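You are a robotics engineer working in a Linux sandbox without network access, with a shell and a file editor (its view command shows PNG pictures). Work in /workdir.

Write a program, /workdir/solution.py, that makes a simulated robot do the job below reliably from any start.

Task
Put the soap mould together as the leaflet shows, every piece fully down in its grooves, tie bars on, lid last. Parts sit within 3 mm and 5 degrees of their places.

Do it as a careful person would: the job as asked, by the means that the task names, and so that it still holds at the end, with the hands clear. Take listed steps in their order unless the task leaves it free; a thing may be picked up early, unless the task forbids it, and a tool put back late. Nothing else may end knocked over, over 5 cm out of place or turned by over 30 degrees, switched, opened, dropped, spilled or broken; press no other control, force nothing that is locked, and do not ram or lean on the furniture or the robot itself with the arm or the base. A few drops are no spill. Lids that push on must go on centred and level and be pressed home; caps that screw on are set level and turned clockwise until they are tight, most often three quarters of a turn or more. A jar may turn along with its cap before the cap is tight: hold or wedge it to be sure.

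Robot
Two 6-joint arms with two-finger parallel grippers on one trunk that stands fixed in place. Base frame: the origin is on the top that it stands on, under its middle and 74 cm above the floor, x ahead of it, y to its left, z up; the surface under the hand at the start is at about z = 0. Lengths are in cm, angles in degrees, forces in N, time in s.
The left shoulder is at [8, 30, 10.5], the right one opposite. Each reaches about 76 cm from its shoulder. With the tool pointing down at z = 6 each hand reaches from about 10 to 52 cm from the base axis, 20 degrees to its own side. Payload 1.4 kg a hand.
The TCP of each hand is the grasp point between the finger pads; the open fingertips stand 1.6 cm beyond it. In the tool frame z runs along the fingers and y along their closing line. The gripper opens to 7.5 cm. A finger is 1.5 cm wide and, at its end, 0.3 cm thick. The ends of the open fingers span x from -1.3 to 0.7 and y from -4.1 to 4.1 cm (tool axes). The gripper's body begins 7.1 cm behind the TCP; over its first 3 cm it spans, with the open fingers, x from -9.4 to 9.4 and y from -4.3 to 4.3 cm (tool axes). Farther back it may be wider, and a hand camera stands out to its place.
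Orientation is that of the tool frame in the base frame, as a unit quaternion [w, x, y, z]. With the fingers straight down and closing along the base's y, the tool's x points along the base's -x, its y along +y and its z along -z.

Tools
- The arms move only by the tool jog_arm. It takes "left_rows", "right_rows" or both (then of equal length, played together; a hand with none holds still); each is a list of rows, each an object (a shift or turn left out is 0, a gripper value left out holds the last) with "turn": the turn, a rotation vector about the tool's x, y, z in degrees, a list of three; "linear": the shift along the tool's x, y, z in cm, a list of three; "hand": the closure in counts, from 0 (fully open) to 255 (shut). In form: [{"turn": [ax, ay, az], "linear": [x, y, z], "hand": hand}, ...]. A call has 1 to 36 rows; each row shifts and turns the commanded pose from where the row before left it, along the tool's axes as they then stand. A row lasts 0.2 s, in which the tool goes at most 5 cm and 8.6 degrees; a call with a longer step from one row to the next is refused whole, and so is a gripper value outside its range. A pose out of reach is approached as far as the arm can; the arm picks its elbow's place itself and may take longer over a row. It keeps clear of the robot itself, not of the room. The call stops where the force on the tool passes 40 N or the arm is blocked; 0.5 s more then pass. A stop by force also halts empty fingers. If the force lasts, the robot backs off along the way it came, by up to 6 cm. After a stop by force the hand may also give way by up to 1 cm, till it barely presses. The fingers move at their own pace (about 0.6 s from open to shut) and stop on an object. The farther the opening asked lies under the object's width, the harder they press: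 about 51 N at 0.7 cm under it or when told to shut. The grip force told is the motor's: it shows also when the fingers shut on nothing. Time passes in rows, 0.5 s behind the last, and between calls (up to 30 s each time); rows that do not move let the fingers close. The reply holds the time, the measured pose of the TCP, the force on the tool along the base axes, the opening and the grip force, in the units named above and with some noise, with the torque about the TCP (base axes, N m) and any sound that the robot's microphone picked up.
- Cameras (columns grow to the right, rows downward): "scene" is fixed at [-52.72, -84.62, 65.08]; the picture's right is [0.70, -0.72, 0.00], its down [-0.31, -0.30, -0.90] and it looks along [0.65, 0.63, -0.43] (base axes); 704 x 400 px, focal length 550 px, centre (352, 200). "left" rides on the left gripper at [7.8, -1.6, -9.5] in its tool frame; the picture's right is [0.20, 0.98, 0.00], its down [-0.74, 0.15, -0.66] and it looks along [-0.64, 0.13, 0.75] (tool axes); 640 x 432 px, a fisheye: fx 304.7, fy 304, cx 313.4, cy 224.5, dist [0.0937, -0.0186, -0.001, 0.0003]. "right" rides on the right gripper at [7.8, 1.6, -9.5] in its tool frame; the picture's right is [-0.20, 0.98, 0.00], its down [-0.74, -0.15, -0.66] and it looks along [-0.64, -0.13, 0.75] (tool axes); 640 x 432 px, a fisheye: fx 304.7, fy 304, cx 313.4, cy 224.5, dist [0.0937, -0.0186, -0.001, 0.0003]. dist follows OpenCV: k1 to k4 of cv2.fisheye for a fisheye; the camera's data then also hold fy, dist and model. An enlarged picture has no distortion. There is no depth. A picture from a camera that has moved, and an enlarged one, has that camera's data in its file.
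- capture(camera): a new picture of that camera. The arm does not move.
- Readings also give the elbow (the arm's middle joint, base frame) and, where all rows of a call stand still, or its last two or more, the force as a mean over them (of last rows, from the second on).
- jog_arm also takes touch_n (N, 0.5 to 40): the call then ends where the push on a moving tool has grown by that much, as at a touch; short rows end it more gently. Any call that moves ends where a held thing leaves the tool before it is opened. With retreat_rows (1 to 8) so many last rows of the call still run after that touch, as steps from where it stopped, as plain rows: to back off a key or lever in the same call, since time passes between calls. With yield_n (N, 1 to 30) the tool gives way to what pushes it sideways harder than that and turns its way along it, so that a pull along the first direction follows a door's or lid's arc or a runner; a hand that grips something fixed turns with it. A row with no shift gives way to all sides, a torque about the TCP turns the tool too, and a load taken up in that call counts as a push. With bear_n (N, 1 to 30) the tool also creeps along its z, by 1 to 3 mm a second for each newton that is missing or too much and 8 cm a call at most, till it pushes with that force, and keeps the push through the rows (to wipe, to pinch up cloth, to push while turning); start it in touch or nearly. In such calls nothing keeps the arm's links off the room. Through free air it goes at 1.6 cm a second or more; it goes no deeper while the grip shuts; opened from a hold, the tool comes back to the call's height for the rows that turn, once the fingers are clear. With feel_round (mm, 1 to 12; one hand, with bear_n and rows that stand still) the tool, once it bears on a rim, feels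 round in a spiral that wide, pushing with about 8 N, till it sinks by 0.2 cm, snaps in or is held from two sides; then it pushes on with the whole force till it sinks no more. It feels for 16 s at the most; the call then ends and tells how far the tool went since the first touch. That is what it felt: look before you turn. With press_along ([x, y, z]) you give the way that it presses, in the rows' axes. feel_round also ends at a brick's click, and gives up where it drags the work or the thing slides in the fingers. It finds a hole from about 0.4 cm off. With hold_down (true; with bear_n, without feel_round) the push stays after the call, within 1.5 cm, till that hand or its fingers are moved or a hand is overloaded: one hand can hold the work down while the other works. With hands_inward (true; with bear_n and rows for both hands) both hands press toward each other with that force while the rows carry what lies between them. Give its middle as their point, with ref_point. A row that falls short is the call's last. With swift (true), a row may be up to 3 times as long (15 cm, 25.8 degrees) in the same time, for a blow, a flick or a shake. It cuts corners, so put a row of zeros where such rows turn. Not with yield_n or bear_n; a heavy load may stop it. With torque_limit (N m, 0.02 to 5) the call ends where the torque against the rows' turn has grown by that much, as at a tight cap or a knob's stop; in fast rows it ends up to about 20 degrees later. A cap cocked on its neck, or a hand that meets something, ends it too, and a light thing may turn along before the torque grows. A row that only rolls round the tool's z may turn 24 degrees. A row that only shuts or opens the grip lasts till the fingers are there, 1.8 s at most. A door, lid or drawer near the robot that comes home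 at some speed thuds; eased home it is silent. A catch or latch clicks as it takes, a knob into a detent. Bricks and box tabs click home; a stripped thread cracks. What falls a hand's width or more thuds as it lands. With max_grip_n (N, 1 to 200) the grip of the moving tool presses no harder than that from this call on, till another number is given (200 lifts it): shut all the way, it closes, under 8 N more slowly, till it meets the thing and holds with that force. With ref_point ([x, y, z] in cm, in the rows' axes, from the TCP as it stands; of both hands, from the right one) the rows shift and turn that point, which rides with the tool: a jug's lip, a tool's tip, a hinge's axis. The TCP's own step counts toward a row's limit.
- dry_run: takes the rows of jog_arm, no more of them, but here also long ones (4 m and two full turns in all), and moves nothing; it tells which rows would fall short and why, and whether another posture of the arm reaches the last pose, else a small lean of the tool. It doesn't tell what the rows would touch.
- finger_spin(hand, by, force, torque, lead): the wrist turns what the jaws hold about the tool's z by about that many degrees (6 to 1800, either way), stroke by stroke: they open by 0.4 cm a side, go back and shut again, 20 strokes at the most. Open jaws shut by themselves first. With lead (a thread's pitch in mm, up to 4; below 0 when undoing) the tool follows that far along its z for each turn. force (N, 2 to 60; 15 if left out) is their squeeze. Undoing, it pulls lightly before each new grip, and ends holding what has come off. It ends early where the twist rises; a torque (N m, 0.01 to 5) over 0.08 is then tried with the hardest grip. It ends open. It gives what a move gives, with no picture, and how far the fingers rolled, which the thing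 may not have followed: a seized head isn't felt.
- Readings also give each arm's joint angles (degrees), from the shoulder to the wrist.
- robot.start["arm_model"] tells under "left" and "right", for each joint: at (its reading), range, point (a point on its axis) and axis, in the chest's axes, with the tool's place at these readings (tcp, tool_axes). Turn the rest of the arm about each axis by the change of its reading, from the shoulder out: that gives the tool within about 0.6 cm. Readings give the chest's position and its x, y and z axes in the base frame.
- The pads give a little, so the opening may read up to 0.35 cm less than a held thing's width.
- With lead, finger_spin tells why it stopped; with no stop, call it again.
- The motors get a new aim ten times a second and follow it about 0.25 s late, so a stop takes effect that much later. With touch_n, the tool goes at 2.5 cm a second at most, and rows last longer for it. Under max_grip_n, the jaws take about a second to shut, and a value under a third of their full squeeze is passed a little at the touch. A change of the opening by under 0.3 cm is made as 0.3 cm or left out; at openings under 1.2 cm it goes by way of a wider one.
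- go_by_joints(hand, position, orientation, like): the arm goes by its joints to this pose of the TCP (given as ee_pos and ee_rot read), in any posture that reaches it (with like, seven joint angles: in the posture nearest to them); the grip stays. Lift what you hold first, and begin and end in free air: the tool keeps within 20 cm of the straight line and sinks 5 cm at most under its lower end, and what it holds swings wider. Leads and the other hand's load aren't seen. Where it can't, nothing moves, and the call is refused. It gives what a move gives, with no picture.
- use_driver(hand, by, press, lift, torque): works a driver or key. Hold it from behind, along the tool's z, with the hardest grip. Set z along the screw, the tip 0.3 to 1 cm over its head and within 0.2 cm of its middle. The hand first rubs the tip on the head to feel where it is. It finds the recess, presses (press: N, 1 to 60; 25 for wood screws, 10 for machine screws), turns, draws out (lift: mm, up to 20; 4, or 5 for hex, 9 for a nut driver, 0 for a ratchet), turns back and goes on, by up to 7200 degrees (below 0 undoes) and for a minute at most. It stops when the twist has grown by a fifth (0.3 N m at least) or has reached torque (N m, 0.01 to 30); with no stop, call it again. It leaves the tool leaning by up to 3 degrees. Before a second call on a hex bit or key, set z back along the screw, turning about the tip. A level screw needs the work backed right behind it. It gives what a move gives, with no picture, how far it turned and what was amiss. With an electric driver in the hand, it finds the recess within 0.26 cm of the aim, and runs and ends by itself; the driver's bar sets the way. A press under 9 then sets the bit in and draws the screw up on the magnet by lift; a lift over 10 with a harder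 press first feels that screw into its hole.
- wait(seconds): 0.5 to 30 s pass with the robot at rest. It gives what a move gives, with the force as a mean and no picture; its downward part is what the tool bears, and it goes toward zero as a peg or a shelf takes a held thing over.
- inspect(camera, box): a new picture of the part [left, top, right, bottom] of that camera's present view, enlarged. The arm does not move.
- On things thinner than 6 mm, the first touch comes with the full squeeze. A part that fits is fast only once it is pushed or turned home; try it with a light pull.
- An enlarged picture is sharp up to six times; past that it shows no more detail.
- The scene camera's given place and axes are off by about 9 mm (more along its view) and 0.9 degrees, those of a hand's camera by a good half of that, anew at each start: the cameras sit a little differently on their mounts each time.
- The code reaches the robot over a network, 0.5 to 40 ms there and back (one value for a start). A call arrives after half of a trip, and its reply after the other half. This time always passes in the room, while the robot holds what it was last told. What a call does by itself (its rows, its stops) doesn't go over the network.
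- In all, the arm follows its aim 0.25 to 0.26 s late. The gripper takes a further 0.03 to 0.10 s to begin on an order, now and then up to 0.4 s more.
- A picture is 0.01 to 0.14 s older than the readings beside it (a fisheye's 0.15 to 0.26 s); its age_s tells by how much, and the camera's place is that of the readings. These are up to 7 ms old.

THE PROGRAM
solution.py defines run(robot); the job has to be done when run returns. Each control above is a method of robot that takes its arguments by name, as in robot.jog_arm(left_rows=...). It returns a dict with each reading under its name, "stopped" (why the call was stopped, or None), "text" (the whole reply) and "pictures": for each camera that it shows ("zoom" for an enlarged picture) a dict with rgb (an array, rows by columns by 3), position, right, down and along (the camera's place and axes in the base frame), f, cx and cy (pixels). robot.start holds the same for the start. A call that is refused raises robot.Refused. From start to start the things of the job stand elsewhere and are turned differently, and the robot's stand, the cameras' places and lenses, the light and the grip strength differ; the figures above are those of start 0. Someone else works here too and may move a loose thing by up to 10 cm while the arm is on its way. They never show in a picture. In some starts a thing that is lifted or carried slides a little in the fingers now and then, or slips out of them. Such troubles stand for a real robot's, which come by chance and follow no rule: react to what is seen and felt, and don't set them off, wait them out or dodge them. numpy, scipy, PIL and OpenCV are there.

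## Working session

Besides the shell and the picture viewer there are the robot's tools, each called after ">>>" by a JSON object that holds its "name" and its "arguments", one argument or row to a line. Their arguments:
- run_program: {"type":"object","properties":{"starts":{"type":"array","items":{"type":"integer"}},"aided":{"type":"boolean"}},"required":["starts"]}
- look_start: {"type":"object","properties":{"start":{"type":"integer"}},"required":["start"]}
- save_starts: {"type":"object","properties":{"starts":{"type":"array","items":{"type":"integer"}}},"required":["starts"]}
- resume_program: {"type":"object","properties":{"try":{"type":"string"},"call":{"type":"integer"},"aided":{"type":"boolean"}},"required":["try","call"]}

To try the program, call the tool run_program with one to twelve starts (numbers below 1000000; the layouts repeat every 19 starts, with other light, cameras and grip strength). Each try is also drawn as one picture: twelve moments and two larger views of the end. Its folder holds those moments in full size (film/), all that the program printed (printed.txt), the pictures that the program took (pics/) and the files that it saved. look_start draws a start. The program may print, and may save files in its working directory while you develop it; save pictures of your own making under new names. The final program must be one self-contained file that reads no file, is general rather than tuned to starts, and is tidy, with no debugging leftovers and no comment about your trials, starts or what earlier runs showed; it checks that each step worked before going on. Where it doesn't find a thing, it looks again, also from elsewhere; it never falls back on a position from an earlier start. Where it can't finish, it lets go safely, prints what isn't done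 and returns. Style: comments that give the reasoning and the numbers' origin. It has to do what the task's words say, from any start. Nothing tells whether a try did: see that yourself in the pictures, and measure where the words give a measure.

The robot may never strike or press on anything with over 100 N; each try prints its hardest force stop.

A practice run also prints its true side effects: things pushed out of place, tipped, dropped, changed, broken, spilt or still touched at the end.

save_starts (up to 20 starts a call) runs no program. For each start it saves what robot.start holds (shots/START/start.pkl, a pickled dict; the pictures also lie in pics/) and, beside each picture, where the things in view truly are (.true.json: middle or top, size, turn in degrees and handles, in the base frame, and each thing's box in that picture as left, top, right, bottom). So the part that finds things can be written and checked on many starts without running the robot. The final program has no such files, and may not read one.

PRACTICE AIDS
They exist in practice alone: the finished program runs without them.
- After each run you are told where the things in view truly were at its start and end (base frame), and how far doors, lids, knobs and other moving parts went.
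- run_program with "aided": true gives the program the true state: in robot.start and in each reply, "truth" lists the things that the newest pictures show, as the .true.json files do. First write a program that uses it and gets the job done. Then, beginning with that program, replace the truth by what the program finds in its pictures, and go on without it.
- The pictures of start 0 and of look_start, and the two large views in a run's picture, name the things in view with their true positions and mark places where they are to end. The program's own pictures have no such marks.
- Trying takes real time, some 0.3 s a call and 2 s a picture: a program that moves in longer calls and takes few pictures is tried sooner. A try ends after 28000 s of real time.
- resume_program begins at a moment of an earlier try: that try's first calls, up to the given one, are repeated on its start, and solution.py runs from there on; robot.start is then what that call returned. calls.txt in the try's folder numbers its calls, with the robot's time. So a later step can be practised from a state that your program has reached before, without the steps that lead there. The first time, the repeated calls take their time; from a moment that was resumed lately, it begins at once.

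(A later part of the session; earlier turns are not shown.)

>>> {"name": "run_program", "arguments": {
  "starts": [220,221,222,223,224,225,226,227,228,229,230,231],
  "aided": false
}}

```text
start 220: the program ran to its end; ended at 744 s after 568 calls; force stops 0; side effects: none; picture: runs/055_start220/film.png
truly, at the start (base frame, cm): soap mould base middle [31.8, 2.3, 1.3], turned 163.0 degrees; grooved side middle [33.7, 51.5, 6.0], turned 5.0 degrees; grooved side middle [34.2, 46.0, 6.0], turned -175.0 degrees; mould lid middle [38.1, 27.2, 3.0], turned 178.0 degrees; end board middle [50.5, -21.5, 4.4], turned 0.0 degrees; end board middle [45.9, -21.5, 4.4], turned 0.0 degrees; divider middle [41.3, -21.5, 4.2], turned 0.0 degrees; divider middle [36.7, -21.5, 4.2], turned 0.0 degrees; divider middle [32.1, -21.5, 4.2], turned 0.0 degrees; divider middle [27.5, -21.5, 4.2], turned 0.0 degrees; divider middle [22.9, -21.5, 4.2], turned 0.0 degrees; tie bar middle [43.7, -31.0, 2.2], turned -78.0 degrees; tie bar middle [37.3, -36.8, 2.2], turned -88.0 degrees; soap mould dividers board middle [36.5, -26.5, 1.5], turned -90.0 degrees; soap mould sides board middle [34.5, 41.5, 1.5], turned -85.0 degrees; leaflet middle [64.5, 7.0, 13.3], turned -90.0 degrees
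truly, at the end (base frame, cm): soap mould base middle [28.6, 6.2, 1.3], turned 146.0 degrees; grooved side middle [31.3, 10.3, 5.8], turned -34.0 degrees; grooved side middle [25.8, 2.0, 5.8], turned 146.0 degrees; mould lid middle [28.7, 6.0, 10.2], turned 147.0 degrees; end board middle [17.3, 13.7, 5.6], turned -34.0 degrees; tie bar middle [41.3, -2.2, 9.4], turned -33.0 degrees; tie bar middle [15.8, 14.7, 9.4], turned -34.0 degrees; soap mould sides board middle [34.5, 41.5, 1.5], turned -85.0 degrees; soap mould dividers board middle [36.5, -26.5, 1.5], turned -90.0 degrees
The soap mould is put together.
B(27,6,-34) s+25 s+27 e++37 e++59 d++56 d++46 d++54 d++41 d++47 t+32 t+34

start 221: the program ran to its end; ended at 716 s after 556 calls; force stops 0; side effects: none; picture: runs/055_start221/film.png
truly, at the start (base frame, cm): soap mould base middle [29.4, 7.3, 1.3], turned -27.0 degrees; grooved side middle [35.3, 53.9, 6.0], turned 5.0 degrees; grooved side middle [35.8, 48.5, 6.0], turned -175.0 degrees; mould lid middle [36.8, 38.2, 3.4], turned 5.0 degrees; end board middle [49.8, -20.3, 4.4], turned -5.0 degrees; end board middle [45.2, -19.9, 4.4], turned -5.0 degrees; divider middle [40.6, -19.5, 4.2], turned -5.0 degrees; divider middle [36.0, -19.1, 4.2], turned -5.0 degrees; divider middle [31.5, -18.7, 4.2], turned -5.0 degrees; divider middle [26.9, -18.3, 4.2], turned -5.0 degrees; divider middle [22.3, -18.0, 4.2], turned -5.0 degrees; tie bar middle [20.3, -31.4, 2.2], turned -176.0 degrees; tie bar middle [51.0, -31.9, 2.2], turned -75.0 degrees; soap mould dividers board middle [35.4, -24.1, 1.5], turned -95.0 degrees; soap mould sides board middle [36.2, 44.0, 1.5], turned -85.0 degrees; leaflet middle [64.5, 7.0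, 13.3], turned -90.0 degrees
truly, at the end (base frame, cm): soap mould base middle [29.3, 6.7, 1.3], turned -32.0 degrees; grooved side middle [32.0, 10.9, 5.8], turned -32.0 degrees; grooved side middle [26.6, 2.5, 5.8], turned 148.0 degrees; mould lid middle [29.3, 6.6, 10.2], turned -32.0 degrees; end board middle [17.9, 13.8, 5.6], turned -33.0 degrees; tie bar middle [16.3, 14.8, 9.4], turned -33.0 degrees; tie bar middle [42.2, -1.5, 9.4], turned -33.0 degrees; soap mould sides board middle [36.2, 44.0, 1.5], turned -85.0 degrees; soap mould dividers board middle [35.4, -24.1, 1.5], turned -95.0 degrees
The soap mould is put together.
B(29,8,-30) s+37 s+45 e++44 e++32 d++46 d++43 d++56 d++31 d++49 t+37 t+31

start 222: the program ran to its end; ended at 759 s after 570 calls; force stops 0; side effects: none; picture: runs/055_start222/film.png
truly, at the start (base frame, cm): soap mould base middle [28.6, 4.9, 1.3], turned 177.0 degrees; grooved side middle [35.6, 51.1, 6.0], turned -4.0 degrees; grooved side middle [35.2, 45.6, 6.0], turned 176.0 degrees; mould lid middle [35.5, 26.5, 3.2], turned -156.0 degrees; end board middle [52.3, -22.3, 4.4], turned -1.0 degrees; end board middle [47.7, -22.2, 4.4], turned -1.0 degrees; divider middle [43.1, -22.1, 4.2], turned -1.0 degrees; divider middle [38.5, -22.0, 4.2], turned -1.0 degrees; divider middle [33.9, -21.8, 4.2], turned -1.0 degrees; divider middle [29.3, -21.7, 4.2], turned -1.0 degrees; divider middle [24.7, -21.6, 4.2], turned -1.0 degrees; tie bar middle [34.5, -38.1, 2.2], turned 102.0 degrees; tie bar middle [50.4, -30.6, 2.2], turned 94.0 degrees; soap mould dividers board middle [38.1, -26.9, 1.5], turned -91.0 degrees; soap mould sides board middle [34.9, 41.1, 1.5], turned -94.0 degrees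; leaflet middle [64.5, 7.0, 13.3], turned -90.0 degrees
truly, at the end (base frame, cm): soap mould base middle [24.2, 4.1, 1.3], turned 147.0 degrees; grooved side middle [27.0, 8.2, 5.8], turned -33.0 degrees; grooved side middle [21.5, 0.0, 5.8], turned 147.0 degrees; mould lid middle [24.2, 4.0, 10.2], turned 147.0 degrees; tie bar middle [11.4, 12.6, 9.4], turned 146.0 degrees; tie bar middle [37.0, -4.3, 9.4], turned 146.0 degrees; soap mould sides board middle [34.9, 41.1, 1.5], turned -94.0 degrees; soap mould dividers board middle [38.1, -26.9, 1.5], turned -91.0 degrees
SLID 78 side [-0.17 -0.01 -0.58 -0.14  0.93  0.25]
The soap mould is put together.
B(23,3,-36) s+34 s+29 e++52 e++31 d++49 d++44 d++47 d++43 d++30 t+33 t+32

start 223: the program ran to its end; ended at 718 s after 540 calls; force stops 0; side effects: none; picture: runs/055_start223/film.png
truly, at the start (base frame, cm): soap mould base middle [27.3, 7.2, 1.3], turned 15.0 degrees; grooved side middle [35.1, 52.9, 6.0], turned -2.0 degrees; grooved side middle [34.9, 47.4, 6.0], turned 178.0 degrees; mould lid middle [34.6, 37.1, 3.4], turned -2.0 degrees; end board middle [50.5, -21.5, 4.4], turned 0.0 degrees; end board middle [45.9, -21.5, 4.4], turned 0.0 degrees; divider middle [41.3, -21.5, 4.2], turned 0.0 degrees; divider middle [36.7, -21.5, 4.2], turned 0.0 degrees; divider middle [32.1, -21.5, 4.2], turned 0.0 degrees; divider middle [27.5, -21.5, 4.2], turned 0.0 degrees; divider middle [22.9, -21.5, 4.2], turned 0.0 degrees; tie bar middle [22.7, -36.7, 2.2], turned 121.0 degrees; tie bar middle [51.0, -37.3, 2.2], turned 153.0 degrees; soap mould dividers board middle [36.5, -26.5, 1.5], turned -90.0 degrees; soap mould sides board middle [34.8, 42.9, 1.5], turned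 -92.0 degrees; leaflet middle [64.5, 7.0, 13.3], turned -90.0 degrees
truly, at the end (base frame, cm): soap mould base middle [29.6, 6.0, 1.3], turned -32.0 degrees; grooved side middle [32.3, 10.2, 5.8], turned -32.0 degrees; grooved side middle [26.9, 1.9, 5.8], turned 148.0 degrees; mould lid middle [29.6, 6.1, 10.2], turned -32.0 degrees; tie bar middle [16.6, 14.1, 9.4], turned 148.0 degrees; tie bar middle [42.6, -2.0, 9.4], turned 147.0 degrees; soap mould sides board middle [34.8, 42.9, 1.5], turned -92.0 degrees; soap mould dividers board middle [36.5, -26.5, 1.5], turned -90.0 degrees
SLID 286 divider [ 0.28 -0.01 -0.69  0.06 -3.85 -0.03]
SLID 413 tie bar [ 0.02  0.01 -0.44 -1.32 -0.53 -0.58]
The soap mould is put together.
B(28,6,-32) s+29 s+33 e++29 e++32 d++41 d++59 d++41 d++42 d++39 t+38 t+36

start 224: the program ran to its end; ended at 736 s after 559 calls; force stops 0; side effects: none; picture: runs/055_start224/film.png
truly, at the start (base frame, cm): soap mould base middle [31.4, 11.6, 1.3], turned -82.0 degrees; grooved side middle [35.6, 58.8, 6.0], turned 2.0 degrees; grooved side middle [35.8, 53.3, 6.0], turned -178.0 degrees; mould lid middle [36.1, 43.0, 3.4], turned 2.0 degrees; end board middle [50.5, -17.3, 4.4], turned 1.0 degrees; end board middle [45.9, -17.3, 4.4], turned 1.0 degrees; divider middle [41.3, -17.4, 4.2], turned 1.0 degrees; divider middle [36.7, -17.5, 4.2], turned 1.0 degrees; divider middle [32.1, -17.5, 4.2], turned 1.0 degrees; divider middle [27.5, -17.6, 4.2], turned 1.0 degrees; divider middle [22.9, -17.7, 4.2], turned 1.0 degrees; tie bar middle [20.5, -31.3, 2.2], turned 37.0 degrees; tie bar middle [52.9, -30.0, 2.2], turned 41.0 degrees; soap mould dividers board middle [36.6, -22.5, 1.5], turned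 -89.0 degrees; soap mould sides board middle [35.9, 48.8, 1.5], turned -88.0 degrees; leaflet middle [64.5, 12.0, 13.3], turned -90.0 degrees
truly, at the end (base frame, cm): soap mould base middle [28.5, 9.0, 1.3], turned -35.0 degrees; grooved side middle [31.4, 13.0, 5.8], turned -35.0 degrees; grooved side middle [25.5, 4.9, 5.8], turned 145.0 degrees; mould lid middle [28.5, 9.0, 10.2], turned -35.0 degrees; tie bar middle [40.9, 0.1, 9.4], turned 144.0 degrees; tie bar middle [16.0, 17.8, 9.4], turned 144.0 degrees; soap mould sides board middle [35.9, 48.8, 1.5], turned -88.0 degrees; soap mould dividers board middle [36.6, -22.5, 1.5], turned -89.0 degrees
SLID 385 divider [ 0.41 -0.01 -0.6   0.03 -4.19  0.01]
FIND 452 458 tie bar False lean 1 
The soap mould is put together.
B(29,9,-34) s+31 s+29 e++37 e++42 d++45 d++50 d++42 d++41 d++50 t+35 t+45

start 225: the program ran to its end; ended at 786 s after 561 calls; force stops 0; side effects: none; picture: runs/055_start225/film.png
truly, at the start (base frame, cm): soap mould base middle [27.0, 6.6, 1.3], turned -7.0 degrees; grooved side middle [32.8, 44.8, 6.0], turned 10.0 degrees; grooved side middle [33.8, 39.4, 6.0], turned -170.0 degrees; mould lid middle [35.6, 29.2, 3.4], turned 10.0 degrees; end board middle [51.8, -32.9, 4.4], turned -2.0 degrees; end board middle [47.2, -32.8, 4.4], turned -2.0 degrees; divider middle [42.6, -32.7, 4.2], turned -2.0 degrees; divider middle [38.0, -32.5, 4.2], turned -2.0 degrees; divider middle [33.4, -32.4, 4.2], turned -2.0 degrees; divider middle [28.8, -32.3, 4.2], turned -2.0 degrees; divider middle [24.2, -32.2, 4.2], turned -2.0 degrees; tie bar middle [23.9, -42.2, 2.2], turned 110.0 degrees; tie bar middle [50.5, -45.4, 2.2], turned 5.0 degrees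; soap mould sides board middle [34.6, 34.9, 1.5], turned -80.0 degrees; soap mould dividers board middle [37.7, -37.5, 1.5], turned -92.0 degrees; leaflet middle [64.5, -3.0, 13.3], turned -90.0 degrees
truly, at the end (base frame, cm): soap mould base middle [28.0, 3.7, 1.3], turned -24.0 degrees; grooved side middle [30.1, 8.2, 5.8], turned -24.0 degrees; grooved side middle [25.9, -0.8, 5.8], turned 156.0 degrees; mould lid middle [27.9, 3.6, 10.2], turned -24.0 degrees; tie bar middle [14.1, 10.0, 9.4], turned 156.0 degrees; tie bar middle [42.0, -2.6, 9.4], turned 155.0 degrees; soap mould sides board middle [34.6, 34.9, 1.5], turned -80.0 degrees; soap mould dividers board middle [37.7, -37.5, 1.5], turned -92.0 degrees
STOPPED 71 stopped in row 5 (left hand): the held thing left the tool; the commanded pose is now the measured one
Trying again: the side slipped out
FIND 72 78 side True lean 0 
SLID 162 end board [-0.24  0.01 -0.62 -0.    2.9  -0.1 ]
The soap mould is put together.
B(28,4,-23) s+28 s+47 e++38 e++48 d++40 d++47 d++36 d++32 d++44 t+42 t+41

start 226: the program ran to its end; ended at 862 s after 699 calls; force stops 0; side effects: none; picture: runs/055_start226/film.png
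truly, at the start (base frame, cm): soap mould base middle [26.6, 11.2, 1.3], turned 170.0 degrees; grooved side middle [34.2, 57.7, 6.0], turned 4.0 degrees; grooved side middle [34.6, 52.2, 6.0], turned -176.0 degrees; mould lid middle [35.3, 41.9, 3.4], turned 4.0 degrees; end board middle [48.1, -19.6, 4.4], turned -3.0 degrees; end board middle [43.6, -19.3, 4.4], turned -3.0 degrees; divider middle [39.0, -19.1, 4.2], turned -3.0 degrees; divider middle [34.4, -18.8, 4.2], turned -3.0 degrees; divider middle [29.8, -18.6, 4.2], turned -3.0 degrees; divider middle [25.2, -18.4, 4.2], turned -3.0 degrees; divider middle [20.6, -18.1, 4.2], turned -3.0 degrees; tie bar middle [18.9, -31.8, 2.2], turned -36.0 degrees; tie bar middle [47.4, -31.3, 2.2], turned -135.0 degrees; soap mould dividers board middle [33.9, -23.8, 1.5], turned -93.0 degrees; soap mould sides board middle [34.9, 47.7, 1.5], turned -86.0 degrees; leaflet middle [59.5, 12.0, 13.3], turned -90.0 degrees
truly, at the end (base frame, cm): soap mould base middle [28.0, 7.4, 1.3], turned 151.0 degrees; grooved side middle [30.5, 11.7, 5.8], turned -29.0 degrees; grooved side middle [25.6, 3.1, 5.8], turned 151.0 degrees; mould lid middle [28.0, 7.4, 10.2], turned -29.0 degrees; tie bar middle [41.4, -0.1, 9.4], turned -30.0 degrees; tie bar middle [14.7, 14.9, 9.4], turned -29.0 degrees; soap mould dividers board middle [32.6, -27.0, 1.5], turned -104.0 degrees; soap mould sides board middle [34.9, 47.7, 1.5], turned -86.0 degrees
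FIND 110 116 rack False lean -0 
FIND 469 475 tie bar False lean 0 
PUT_BACK 559
FIND 614 620 lid False lean -0 
The soap mould is put together.
B(27,6,-31) s+44 s+28 e++56 e++38 d++44 d++39 d++50 d++43 d++54 t+36 t+137

start 227: the program ran to its end; ended at 820 s after 652 calls; force stops 0; side effects: none; picture: runs/055_start227/film.png
truly, at the start (base frame, cm): soap mould base middle [29.2, -1.2, 1.3], turned -143.0 degrees; grooved side middle [38.1, 43.6, 6.0], turned 7.0 degrees; grooved side middle [38.8, 38.1, 6.0], turned -173.0 degrees; mould lid middle [40.1, 27.9, 3.4], turned 7.0 degrees; end board middle [50.5, -31.5, 4.4], turned 0.0 degrees; end board middle [45.9, -31.5, 4.4], turned 0.0 degrees; divider middle [41.3, -31.5, 4.2], turned 0.0 degrees; divider middle [36.7, -31.5, 4.2], turned 0.0 degrees; divider middle [32.1, -31.5, 4.2], turned 0.0 degrees; divider middle [27.5, -31.5, 4.2], turned 0.0 degrees; divider middle [22.9, -31.5, 4.2], turned 0.0 degrees; tie bar middle [48.3, -45.5, 2.2], turned 149.0 degrees; soap mould sides board middle [39.3, 33.7, 1.5], turned -83.0 degrees; soap mould dividers board middle [36.5, -36.5, 1.5], turned -90.0 degrees; leaflet middle [64.5, -3.0, 13.3], turned -90.0 degrees
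truly, at the end (base frame, cm): soap mould base middle [28.3, 4.8, 1.3], turned 156.0 degrees; grooved side middle [30.4, 9.3, 5.8], turned -24.0 degrees; grooved side middle [26.2, 0.3, 5.8], turned 156.0 degrees; mould lid middle [28.3, 4.8, 10.2], turned -24.0 degrees; tie bar middle [42.3, -1.4, 9.4], turned -25.0 degrees; tie bar middle [14.3, 11.1, 9.4], turned -25.0 degrees; soap mould dividers board middle [36.5, -36.5, 1.5], turned -90.0 degrees; soap mould sides board middle [39.3, 33.7, 1.5], turned -83.0 degrees
FIND 124 130 rack False lean 0 
SLID 186 end board [-0.12  0.   -0.36  0.03  1.72  0.05]
SLID 230 divider [-0.18  0.01 -0.51 -0.02  2.48  0.03]
The soap mould is put together.
B(28,5,-23) s+29 s+38 e++50 e++41 d++33 d++43 d++41 d++42 d-++54 t+44 t+125

start 228: the program ran to its end; ended at 796 s after 851 calls; force stops 0; side effects: none; picture: runs/055_start228/film.png
truly, at the start (base frame, cm): soap mould base middle [33.1, 6.2, 1.3], turned 141.0 degrees; grooved side middle [34.9, 52.3, 6.0], turned 1.0 degrees; grooved side middle [35.0, 46.8, 6.0], turned -179.0 degrees; mould lid middle [35.2, 36.5, 3.4], turned 1.0 degrees; end board middle [50.5, -21.5, 4.4], turned 0.0 degrees; end board middle [45.9, -21.5, 4.4], turned 0.0 degrees; divider middle [41.3, -21.5, 4.2], turned 0.0 degrees; divider middle [36.7, -21.5, 4.2], turned 0.0 degrees; divider middle [32.1, -21.5, 4.2], turned 0.0 degrees; divider middle [27.5, -21.5, 4.2], turned 0.0 degrees; divider middle [22.9, -21.5, 4.2], turned 0.0 degrees; tie bar middle [19.4, -37.0, 2.2], turned -121.0 degrees; tie bar middle [25.5, -29.8, 2.2], turned -95.0 degrees; soap mould dividers board middle [36.5, -26.5, 1.5], turned -90.0 degrees; soap mould sides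 board middle [35.1, 42.3, 1.5], turned -89.0 degrees; leaflet middle [64.5, 7.0, 13.3], turned -90.0 degrees
truly, at the end (base frame, cm): soap mould base middle [29.7, 5.8, 1.3], turned 150.0 degrees; grooved side middle [32.2, 10.1, 5.8], turned -29.0 degrees; grooved side middle [27.2, 1.5, 5.8], turned 150.0 degrees; mould lid middle [29.6, 5.7, 10.2], turned -29.0 degrees; tie bar middle [43.0, -1.7, 9.4], turned -30.0 degrees; tie bar middle [16.4, 13.3, 9.4], turned -30.0 degrees; soap mould sides board middle [35.1, 42.3, 1.5], turned -89.0 degrees; soap mould dividers board middle [36.5, -26.5, 1.5], turned -90.0 degrees
PUT_BACK 746
The soap mould is put together.
B(28,6,-30) s+43 s+32 e++40 e+-+55 d++47 d++48 d++43 d++30 d++42 t+36 t+336

start 229: the program ran to its end; ended at 752 s after 564 calls; force stops 0; side effects: none; picture: runs/055_start229/film.png
truly, at the start (base frame, cm): soap mould base middle [29.2, 5.2, 1.3], turned 22.0 degrees; grooved side middle [41.6, 53.4, 6.0], turned 5.0 degrees; grooved side middle [42.1, 47.9, 6.0], turned -175.0 degrees; mould lid middle [43.1, 37.6, 3.4], turned 5.0 degrees; end board middle [50.2, -21.7, 4.4], turned 3.0 degrees; end board middle [45.6, -22.0, 4.4], turned 3.0 degrees; divider middle [41.0, -22.2, 4.2], turned 3.0 degrees; divider middle [36.4, -22.5, 4.2], turned 3.0 degrees; divider middle [31.8, -22.8, 4.2], turned 3.0 degrees; divider middle [27.2, -23.0, 4.2], turned 3.0 degrees; divider middle [22.6, -23.3, 4.2], turned 3.0 degrees; tie bar middle [33.4, -36.3, 2.2], turned -153.0 degrees; tie bar middle [51.5, -36.2, 2.2], turned -39.0 degrees; soap mould dividers board middle [36.5, -27.5, 1.5], turned -87.0 degrees; soap mould sides board middle [42.5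, 43.4, 1.5], turned -85.0 degrees; leaflet middle [64.5, 7.0, 13.3], turned -90.0 degrees
truly, at the end (base frame, cm): soap mould base middle [27.9, 4.7, 1.3], turned -36.0 degrees; grooved side middle [30.9, 8.8, 5.8], turned -36.0 degrees; grooved side middle [25.0, 0.7, 5.8], turned 144.0 degrees; mould lid middle [27.8, 4.7, 10.2], turned -36.0 degrees; tie bar middle [15.5, 13.7, 9.4], turned -37.0 degrees; tie bar middle [40.3, -4.2, 9.4], turned -36.0 degrees; soap mould dividers board middle [36.5, -27.5, 1.5], turned -87.0 degrees; soap mould sides board middle [42.5, 43.4, 1.5], turned -85.0 degrees
The soap mould is put together.
B(28,6,-33) s+42 s+32 e++42 e++54 d++46 d++49 d++38 d++33 d++48 t+36 t+37

start 230: the program ran to its end; ended at 876 s after 625 calls; force stops 0; side effects: none; picture: runs/055_start230/film.png
truly, at the start (base frame, cm): soap mould base middle [32.5, 2.8, 1.3], turned 157.0 degrees; grooved side middle [34.3, 46.0, 6.0], turned 3.0 degrees; grooved side middle [34.6, 40.6, 6.0], turned -177.0 degrees; mould lid middle [35.2, 30.3, 3.4], turned 3.0 degrees; end board middle [50.5, -26.5, 4.4], turned 0.0 degrees; end board middle [45.9, -26.5, 4.4], turned 0.0 degrees; divider middle [41.3, -26.5, 4.2], turned 0.0 degrees; divider middle [36.7, -26.5, 4.2], turned 0.0 degrees; divider middle [32.1, -26.5, 4.2], turned 0.0 degrees; divider middle [27.5, -26.5, 4.2], turned 0.0 degrees; divider middle [22.9, -26.5, 4.2], turned 0.0 degrees; tie bar middle [22.1, -41.6, 2.2], turned -13.0 degrees; tie bar middle [55.9, -32.4, 1.1], turned 91.0 degrees; soap mould dividers board middle [36.5, -31.5, 1.5], turned -90.0 degrees; soap mould sides board middle [34.9, 36.1, 1.5], turned -87.0 degrees; leaflet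 middle [64.5, 2.0, 13.3], turned -90.0 degrees
truly, at the end (base frame, cm): soap mould base middle [28.0, 4.1, 1.3], turned 146.0 degrees; grooved side middle [30.8, 8.2, 5.8], turned -34.0 degrees; grooved side middle [25.2, 0.0, 5.8], turned 146.0 degrees; mould lid middle [28.0, 4.1, 10.2], turned -34.0 degrees; tie bar middle [15.3, 12.6, 9.4], turned 145.0 degrees; tie bar middle [40.7, -4.4, 9.4], turned -34.0 degrees; soap mould sides board middle [34.9, 36.1, 1.5], turned -87.0 degrees; soap mould dividers board middle [36.5, -31.5, 1.5], turned -90.0 degrees
STOPPED 83 stopped in row 4 (left hand): the held thing left the tool; the commanded pose is now the measured one
Trying again: the side slipped out
FIND 84 90 side True lean 0 
PUT_BACK 524
FIND 531 538 tie bar False lean 0 
The soap mould is put together.
B(26,4,-33) s+37 s+46 e++48 e++46 d++61 d++41 d++67 d++37 d++48 t+36 t+60

start 231: the program ran to its end; ended at 740 s after 597 calls; force stops 0; side effects: none; picture: runs/055_start231/film.png
truly, at the start (base frame, cm): soap mould base middle [25.8, 6.7, 1.3], turned -31.0 degrees; grooved side middle [39.3, 54.1, 6.0], turned 8.0 degrees; grooved side middle [40.1, 48.6, 6.0], turned -172.0 degrees; mould lid middle [40.3, 37.6, 3.4], turned -1.0 degrees; end board middle [50.0, -20.7, 4.4], turned 1.0 degrees; end board middle [45.4, -20.8, 4.4], turned 1.0 degrees; divider middle [40.8, -20.9, 4.2], turned 1.0 degrees; divider middle [36.2, -21.0, 4.2], turned 1.0 degrees; divider middle [31.6, -21.1, 4.2], turned 1.0 degrees; divider middle [27.0, -21.2, 4.2], turned 1.0 degrees; divider middle [22.4, -21.3, 4.2], turned 1.0 degrees; tie bar middle [26.2, -38.3, 2.0], turned 41.0 degrees; tie bar middle [42.1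, -35.5, 2.2], turned -120.0 degrees; soap mould dividers board middle [36.1, -26.0, 1.5], turned -89.0 degrees; soap mould sides board middle [40.7, 44.2, 1.5], turned -82.0 degrees; leaflet middle [64.5, 7.0, 13.3], turned -90.0 degrees
truly, at the end (base frame, cm): soap mould base middle [25.8, 6.7, 1.3], turned -31.0 degrees; grooved side middle [28.4, 10.9, 5.8], turned -31.0 degrees; grooved side middle [23.2, 2.4, 5.8], turned 149.0 degrees; mould lid middle [25.6, 6.7, 10.2], turned -31.0 degrees; tie bar middle [12.6, 14.6, 9.4], turned 148.0 degrees; tie bar middle [38.9, -1.2, 9.4], turned -31.0 degrees; soap mould dividers board middle [36.1, -26.0, 1.5], turned -89.0 degrees; soap mould sides board middle [40.7, 44.2, 1.5], turned -82.0 degrees
The soap mould is put together.
B(27,6,-32) s+37 s+46 e+-+65 e++39 d++50 d++46 d++46 d++49 d++39 t+48 t+37
```

```bash
cd /workdir; ls; ls src old dev; wc -l src/*.py; ls runs | tail -30
```

```text
__pycache__
dev
mont.py
old
pics
runs
shots
solution.py
src
start0
dev:
b2.sh
back.py
base0.py
bench.py
bench2.py
calib.pkl
calib.py
calib2.py
cam.py
cases.py
cases_a.pkl
cases_b.pkl
col.py
col2.py
d.json
dims.py
dims2.py
drag.py
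e.py
e1.py
e2.py
e3.py
e4.py
e5.py
ed.py
es.py
es2.py
fin.py
fing.py
gather.py
harness.py
hc.py
held.py
held2.py
ih.py
ih2.py
ih3.py
j1.py
j2.py
j3.py
jl.py
kin.py
lag.py
lay.py
lib.py
mk.sh
mm.py
mo.py
moves.py
notes.py
nv.py
pins.py
planes.py
raw.py
rch.py
reach.py
reach2.py
rect.py
replay.py
rs.py
sc.py
sl.py
snap.py
st.py
stub.py
sv.py
t1.py
t2.py
t3.py
t4.py
t_po.py
t_po2.py
t_po3.py
td.py
td2.py
td3.py
tf.py
tf2.py
tf3.py
tg.py
tl.py
tl2.py
tm.py
tools.py
tr.py
v1.py
v2.py
views.py
watch.py
x1.py
x10.py
x11.py
x12.py
x13.py
x2.py
x3.py
x4.py
x5.py
x6.py
x7.py
x8.py
x9.py
z1.py

old:
final_a.py
lib.py
src_final_a
src_v0
v016
v020
v022
v024
v027
v028mid
v030
v036
v037
v045
v048

src:
a_geom.py
b_shapes.py
c_vision.py
d_world.py
e_hand.py
f_find.py
g_seat.py
h_scene.py
i_take.py
j_job.py
z_run.py
   118 src/a_geom.py
   184 src/b_shapes.py
   168 src/c_vision.py
   230 src/d_world.py
   354 src/e_hand.py
   152 src/f_find.py
   182 src/g_seat.py
   252 src/h_scene.py
   301 src/i_take.py
   237 src/j_job.py
    17 src/z_run.py
  2195 total
049_start207
049_start208
049_start209
049_start210
049_start211
049_start212
050_start213
050_start214
050_start215
050_start216
050_start217
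050_start218
050_start219
051_start210
051_start213
052_start213
053_start213
054_start213
055_start220
055_start221
055_start222
055_start223
055_start224
055_start225
055_start226
055_start227
055_start228
055_start229
055_start230
055_start231
```

```bash
cd /workdir; cat dev/notes.py; cat dev/mk.sh; ls runs/055_start228; wc -l runs/055_start228/note.txt
```

```text
import sys,re,pickle,numpy as np
run=sys.argv[1]; lo,hi=int(sys.argv[2]),int(sys.argv[3]); pat=sys.argv[4] if len(sys.argv)>4 else r'look \(|move|trial|====|grip|inhand|approach|FIND|STOP'
L=pickle.load(open(f'/workdir/runs/{run}/log.pkl','rb')); base={}; b=None
for i,(n,a,r) in enumerate(L):
    for o in r.get('truth',[]) if n=='capture' else []:
        if o['name']=='soap mould base': b=(*o['centre'][:2],o['yaw'])
    base[i]=b
n=0
for line in open(f'/workdir/runs/{run}/note.txt'):
    m=re.match(r'\s*(?:look|grip|approach|FIND|=====[a-z ]*|discover)?\s*(\d+) ',line.rstrip()+' ')
    if m and 'trial' not in line: n=int(m.group(1))
    if lo<=n<=hi and re.search(pat,line):
        s=re.sub(r'\s+',' ',line.strip()).replace('[ ','[').replace(' ]',']').replace('0.','.') if False else re.sub(r'(?<![\d])0\.','.',re.sub(r'\s+',' ',line.strip()).replace('[ ','[').replace(' ]',']'))
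        print(s+(' B%s'%(base[n],) if 'look (' in line and base.get(n) else ''))
#!/bin/bash
cd /workdir; cat src/[a-z]_*.py dev/tools.py dev/harness.py "$@" > solution.py; python3 -m py_compile solution.py && wc -l solution.py
calls.txt
film
film.png
log.pkl
note.txt
o003.jpg
o005.jpg
o008.jpg
o010.jpg
o013.jpg
o015.jpg
o017.jpg
o023.jpg
o027.jpg
o033.jpg
o038.jpg
o040.jpg
o042.jpg
o046.jpg
o050.jpg
o055.jpg
o060.jpg
o062.jpg
o064.jpg
o071.jpg
o073.jpg
o078.jpg
o081.jpg
o083.jpg
o085.jpg
o089.jpg
o093.jpg
o095.jpg
o101.jpg
o103.jpg
o105.jpg
o110.jpg
o115.jpg
o117.jpg
o119.jpg
o123.jpg
o127.jpg
o131.jpg
o134.jpg
o139.jpg
o141.jpg
o143.jpg
o145.jpg
o152.jpg
o156.jpg
o158.jpg
o160.jpg
o165.jpg
o167.jpg
o171.jpg
o175.jpg
o178.jpg
o183.jpg
o188.jpg
o190.jpg
o193.jpg
o195.jpg
o198.jpg
o200.jpg
o207.jpg
o213.jpg
o215.jpg
o217.jpg
o221.jpg
o224.jpg
o228.jpg
o233.jpg
o235.jpg
o239.jpg
o241.jpg
o243.jpg
o245.jpg
o247.jpg
o254.jpg
o260.jpg
o262.jpg
o264.jpg
o268.jpg
o271.jpg
o275.jpg
o281.jpg
o284.jpg
o288.jpg
o291.jpg
o293.jpg
o295.jpg
o302.jpg
o308.jpg
o310.jpg
o312.jpg
o316.jpg
o319.jpg
o325.jpg
o327.jpg
o329.jpg
o332.jpg
o334.jpg
o336.jpg
o338.jpg
o345.jpg
o349.jpg
o351.jpg
o353.jpg
o357.jpg
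o360.jpg
o364.jpg
o366.jpg
o368.jpg
o375.jpg
o379.jpg
o381.jpg
o383.jpg
o387.jpg
o390.jpg
o395.jpg
o399.jpg
o401.jpg
o403.jpg
o405.jpg
o407.jpg
o410.jpg
o417.jpg
o420.jpg
o423.jpg
o425.jpg
o427.jpg
o431.jpg
o433.jpg
o435.jpg
o439.jpg
o442.jpg
o446.jpg
o448.jpg
o453.jpg
o455.jpg
o599.jpg
o601.jpg
o603.jpg
o738.jpg
o740.jpg
o742.jpg
o746.jpg
o749.jpg
o756.jpg
o758.jpg
o760.jpg
o763.jpg
o765.jpg
o767.jpg
o771.jpg
o774.jpg
o778.jpg
o782.jpg
o784.jpg
o789.jpg
o792.jpg
o794.jpg
o796.jpg
o799.jpg
o801.jpg
o803.jpg
o807.jpg
o813.jpg
o814.jpg
o821.jpg
o822.jpg
o830.jpg
o831.jpg
o835.jpg
o836.jpg
o840.jpg
o841.jpg
o848.jpg
o849.jpg
pics
printed.txt
snaps.pkl
solution.py
550 runs/055_start228/note.txt
```

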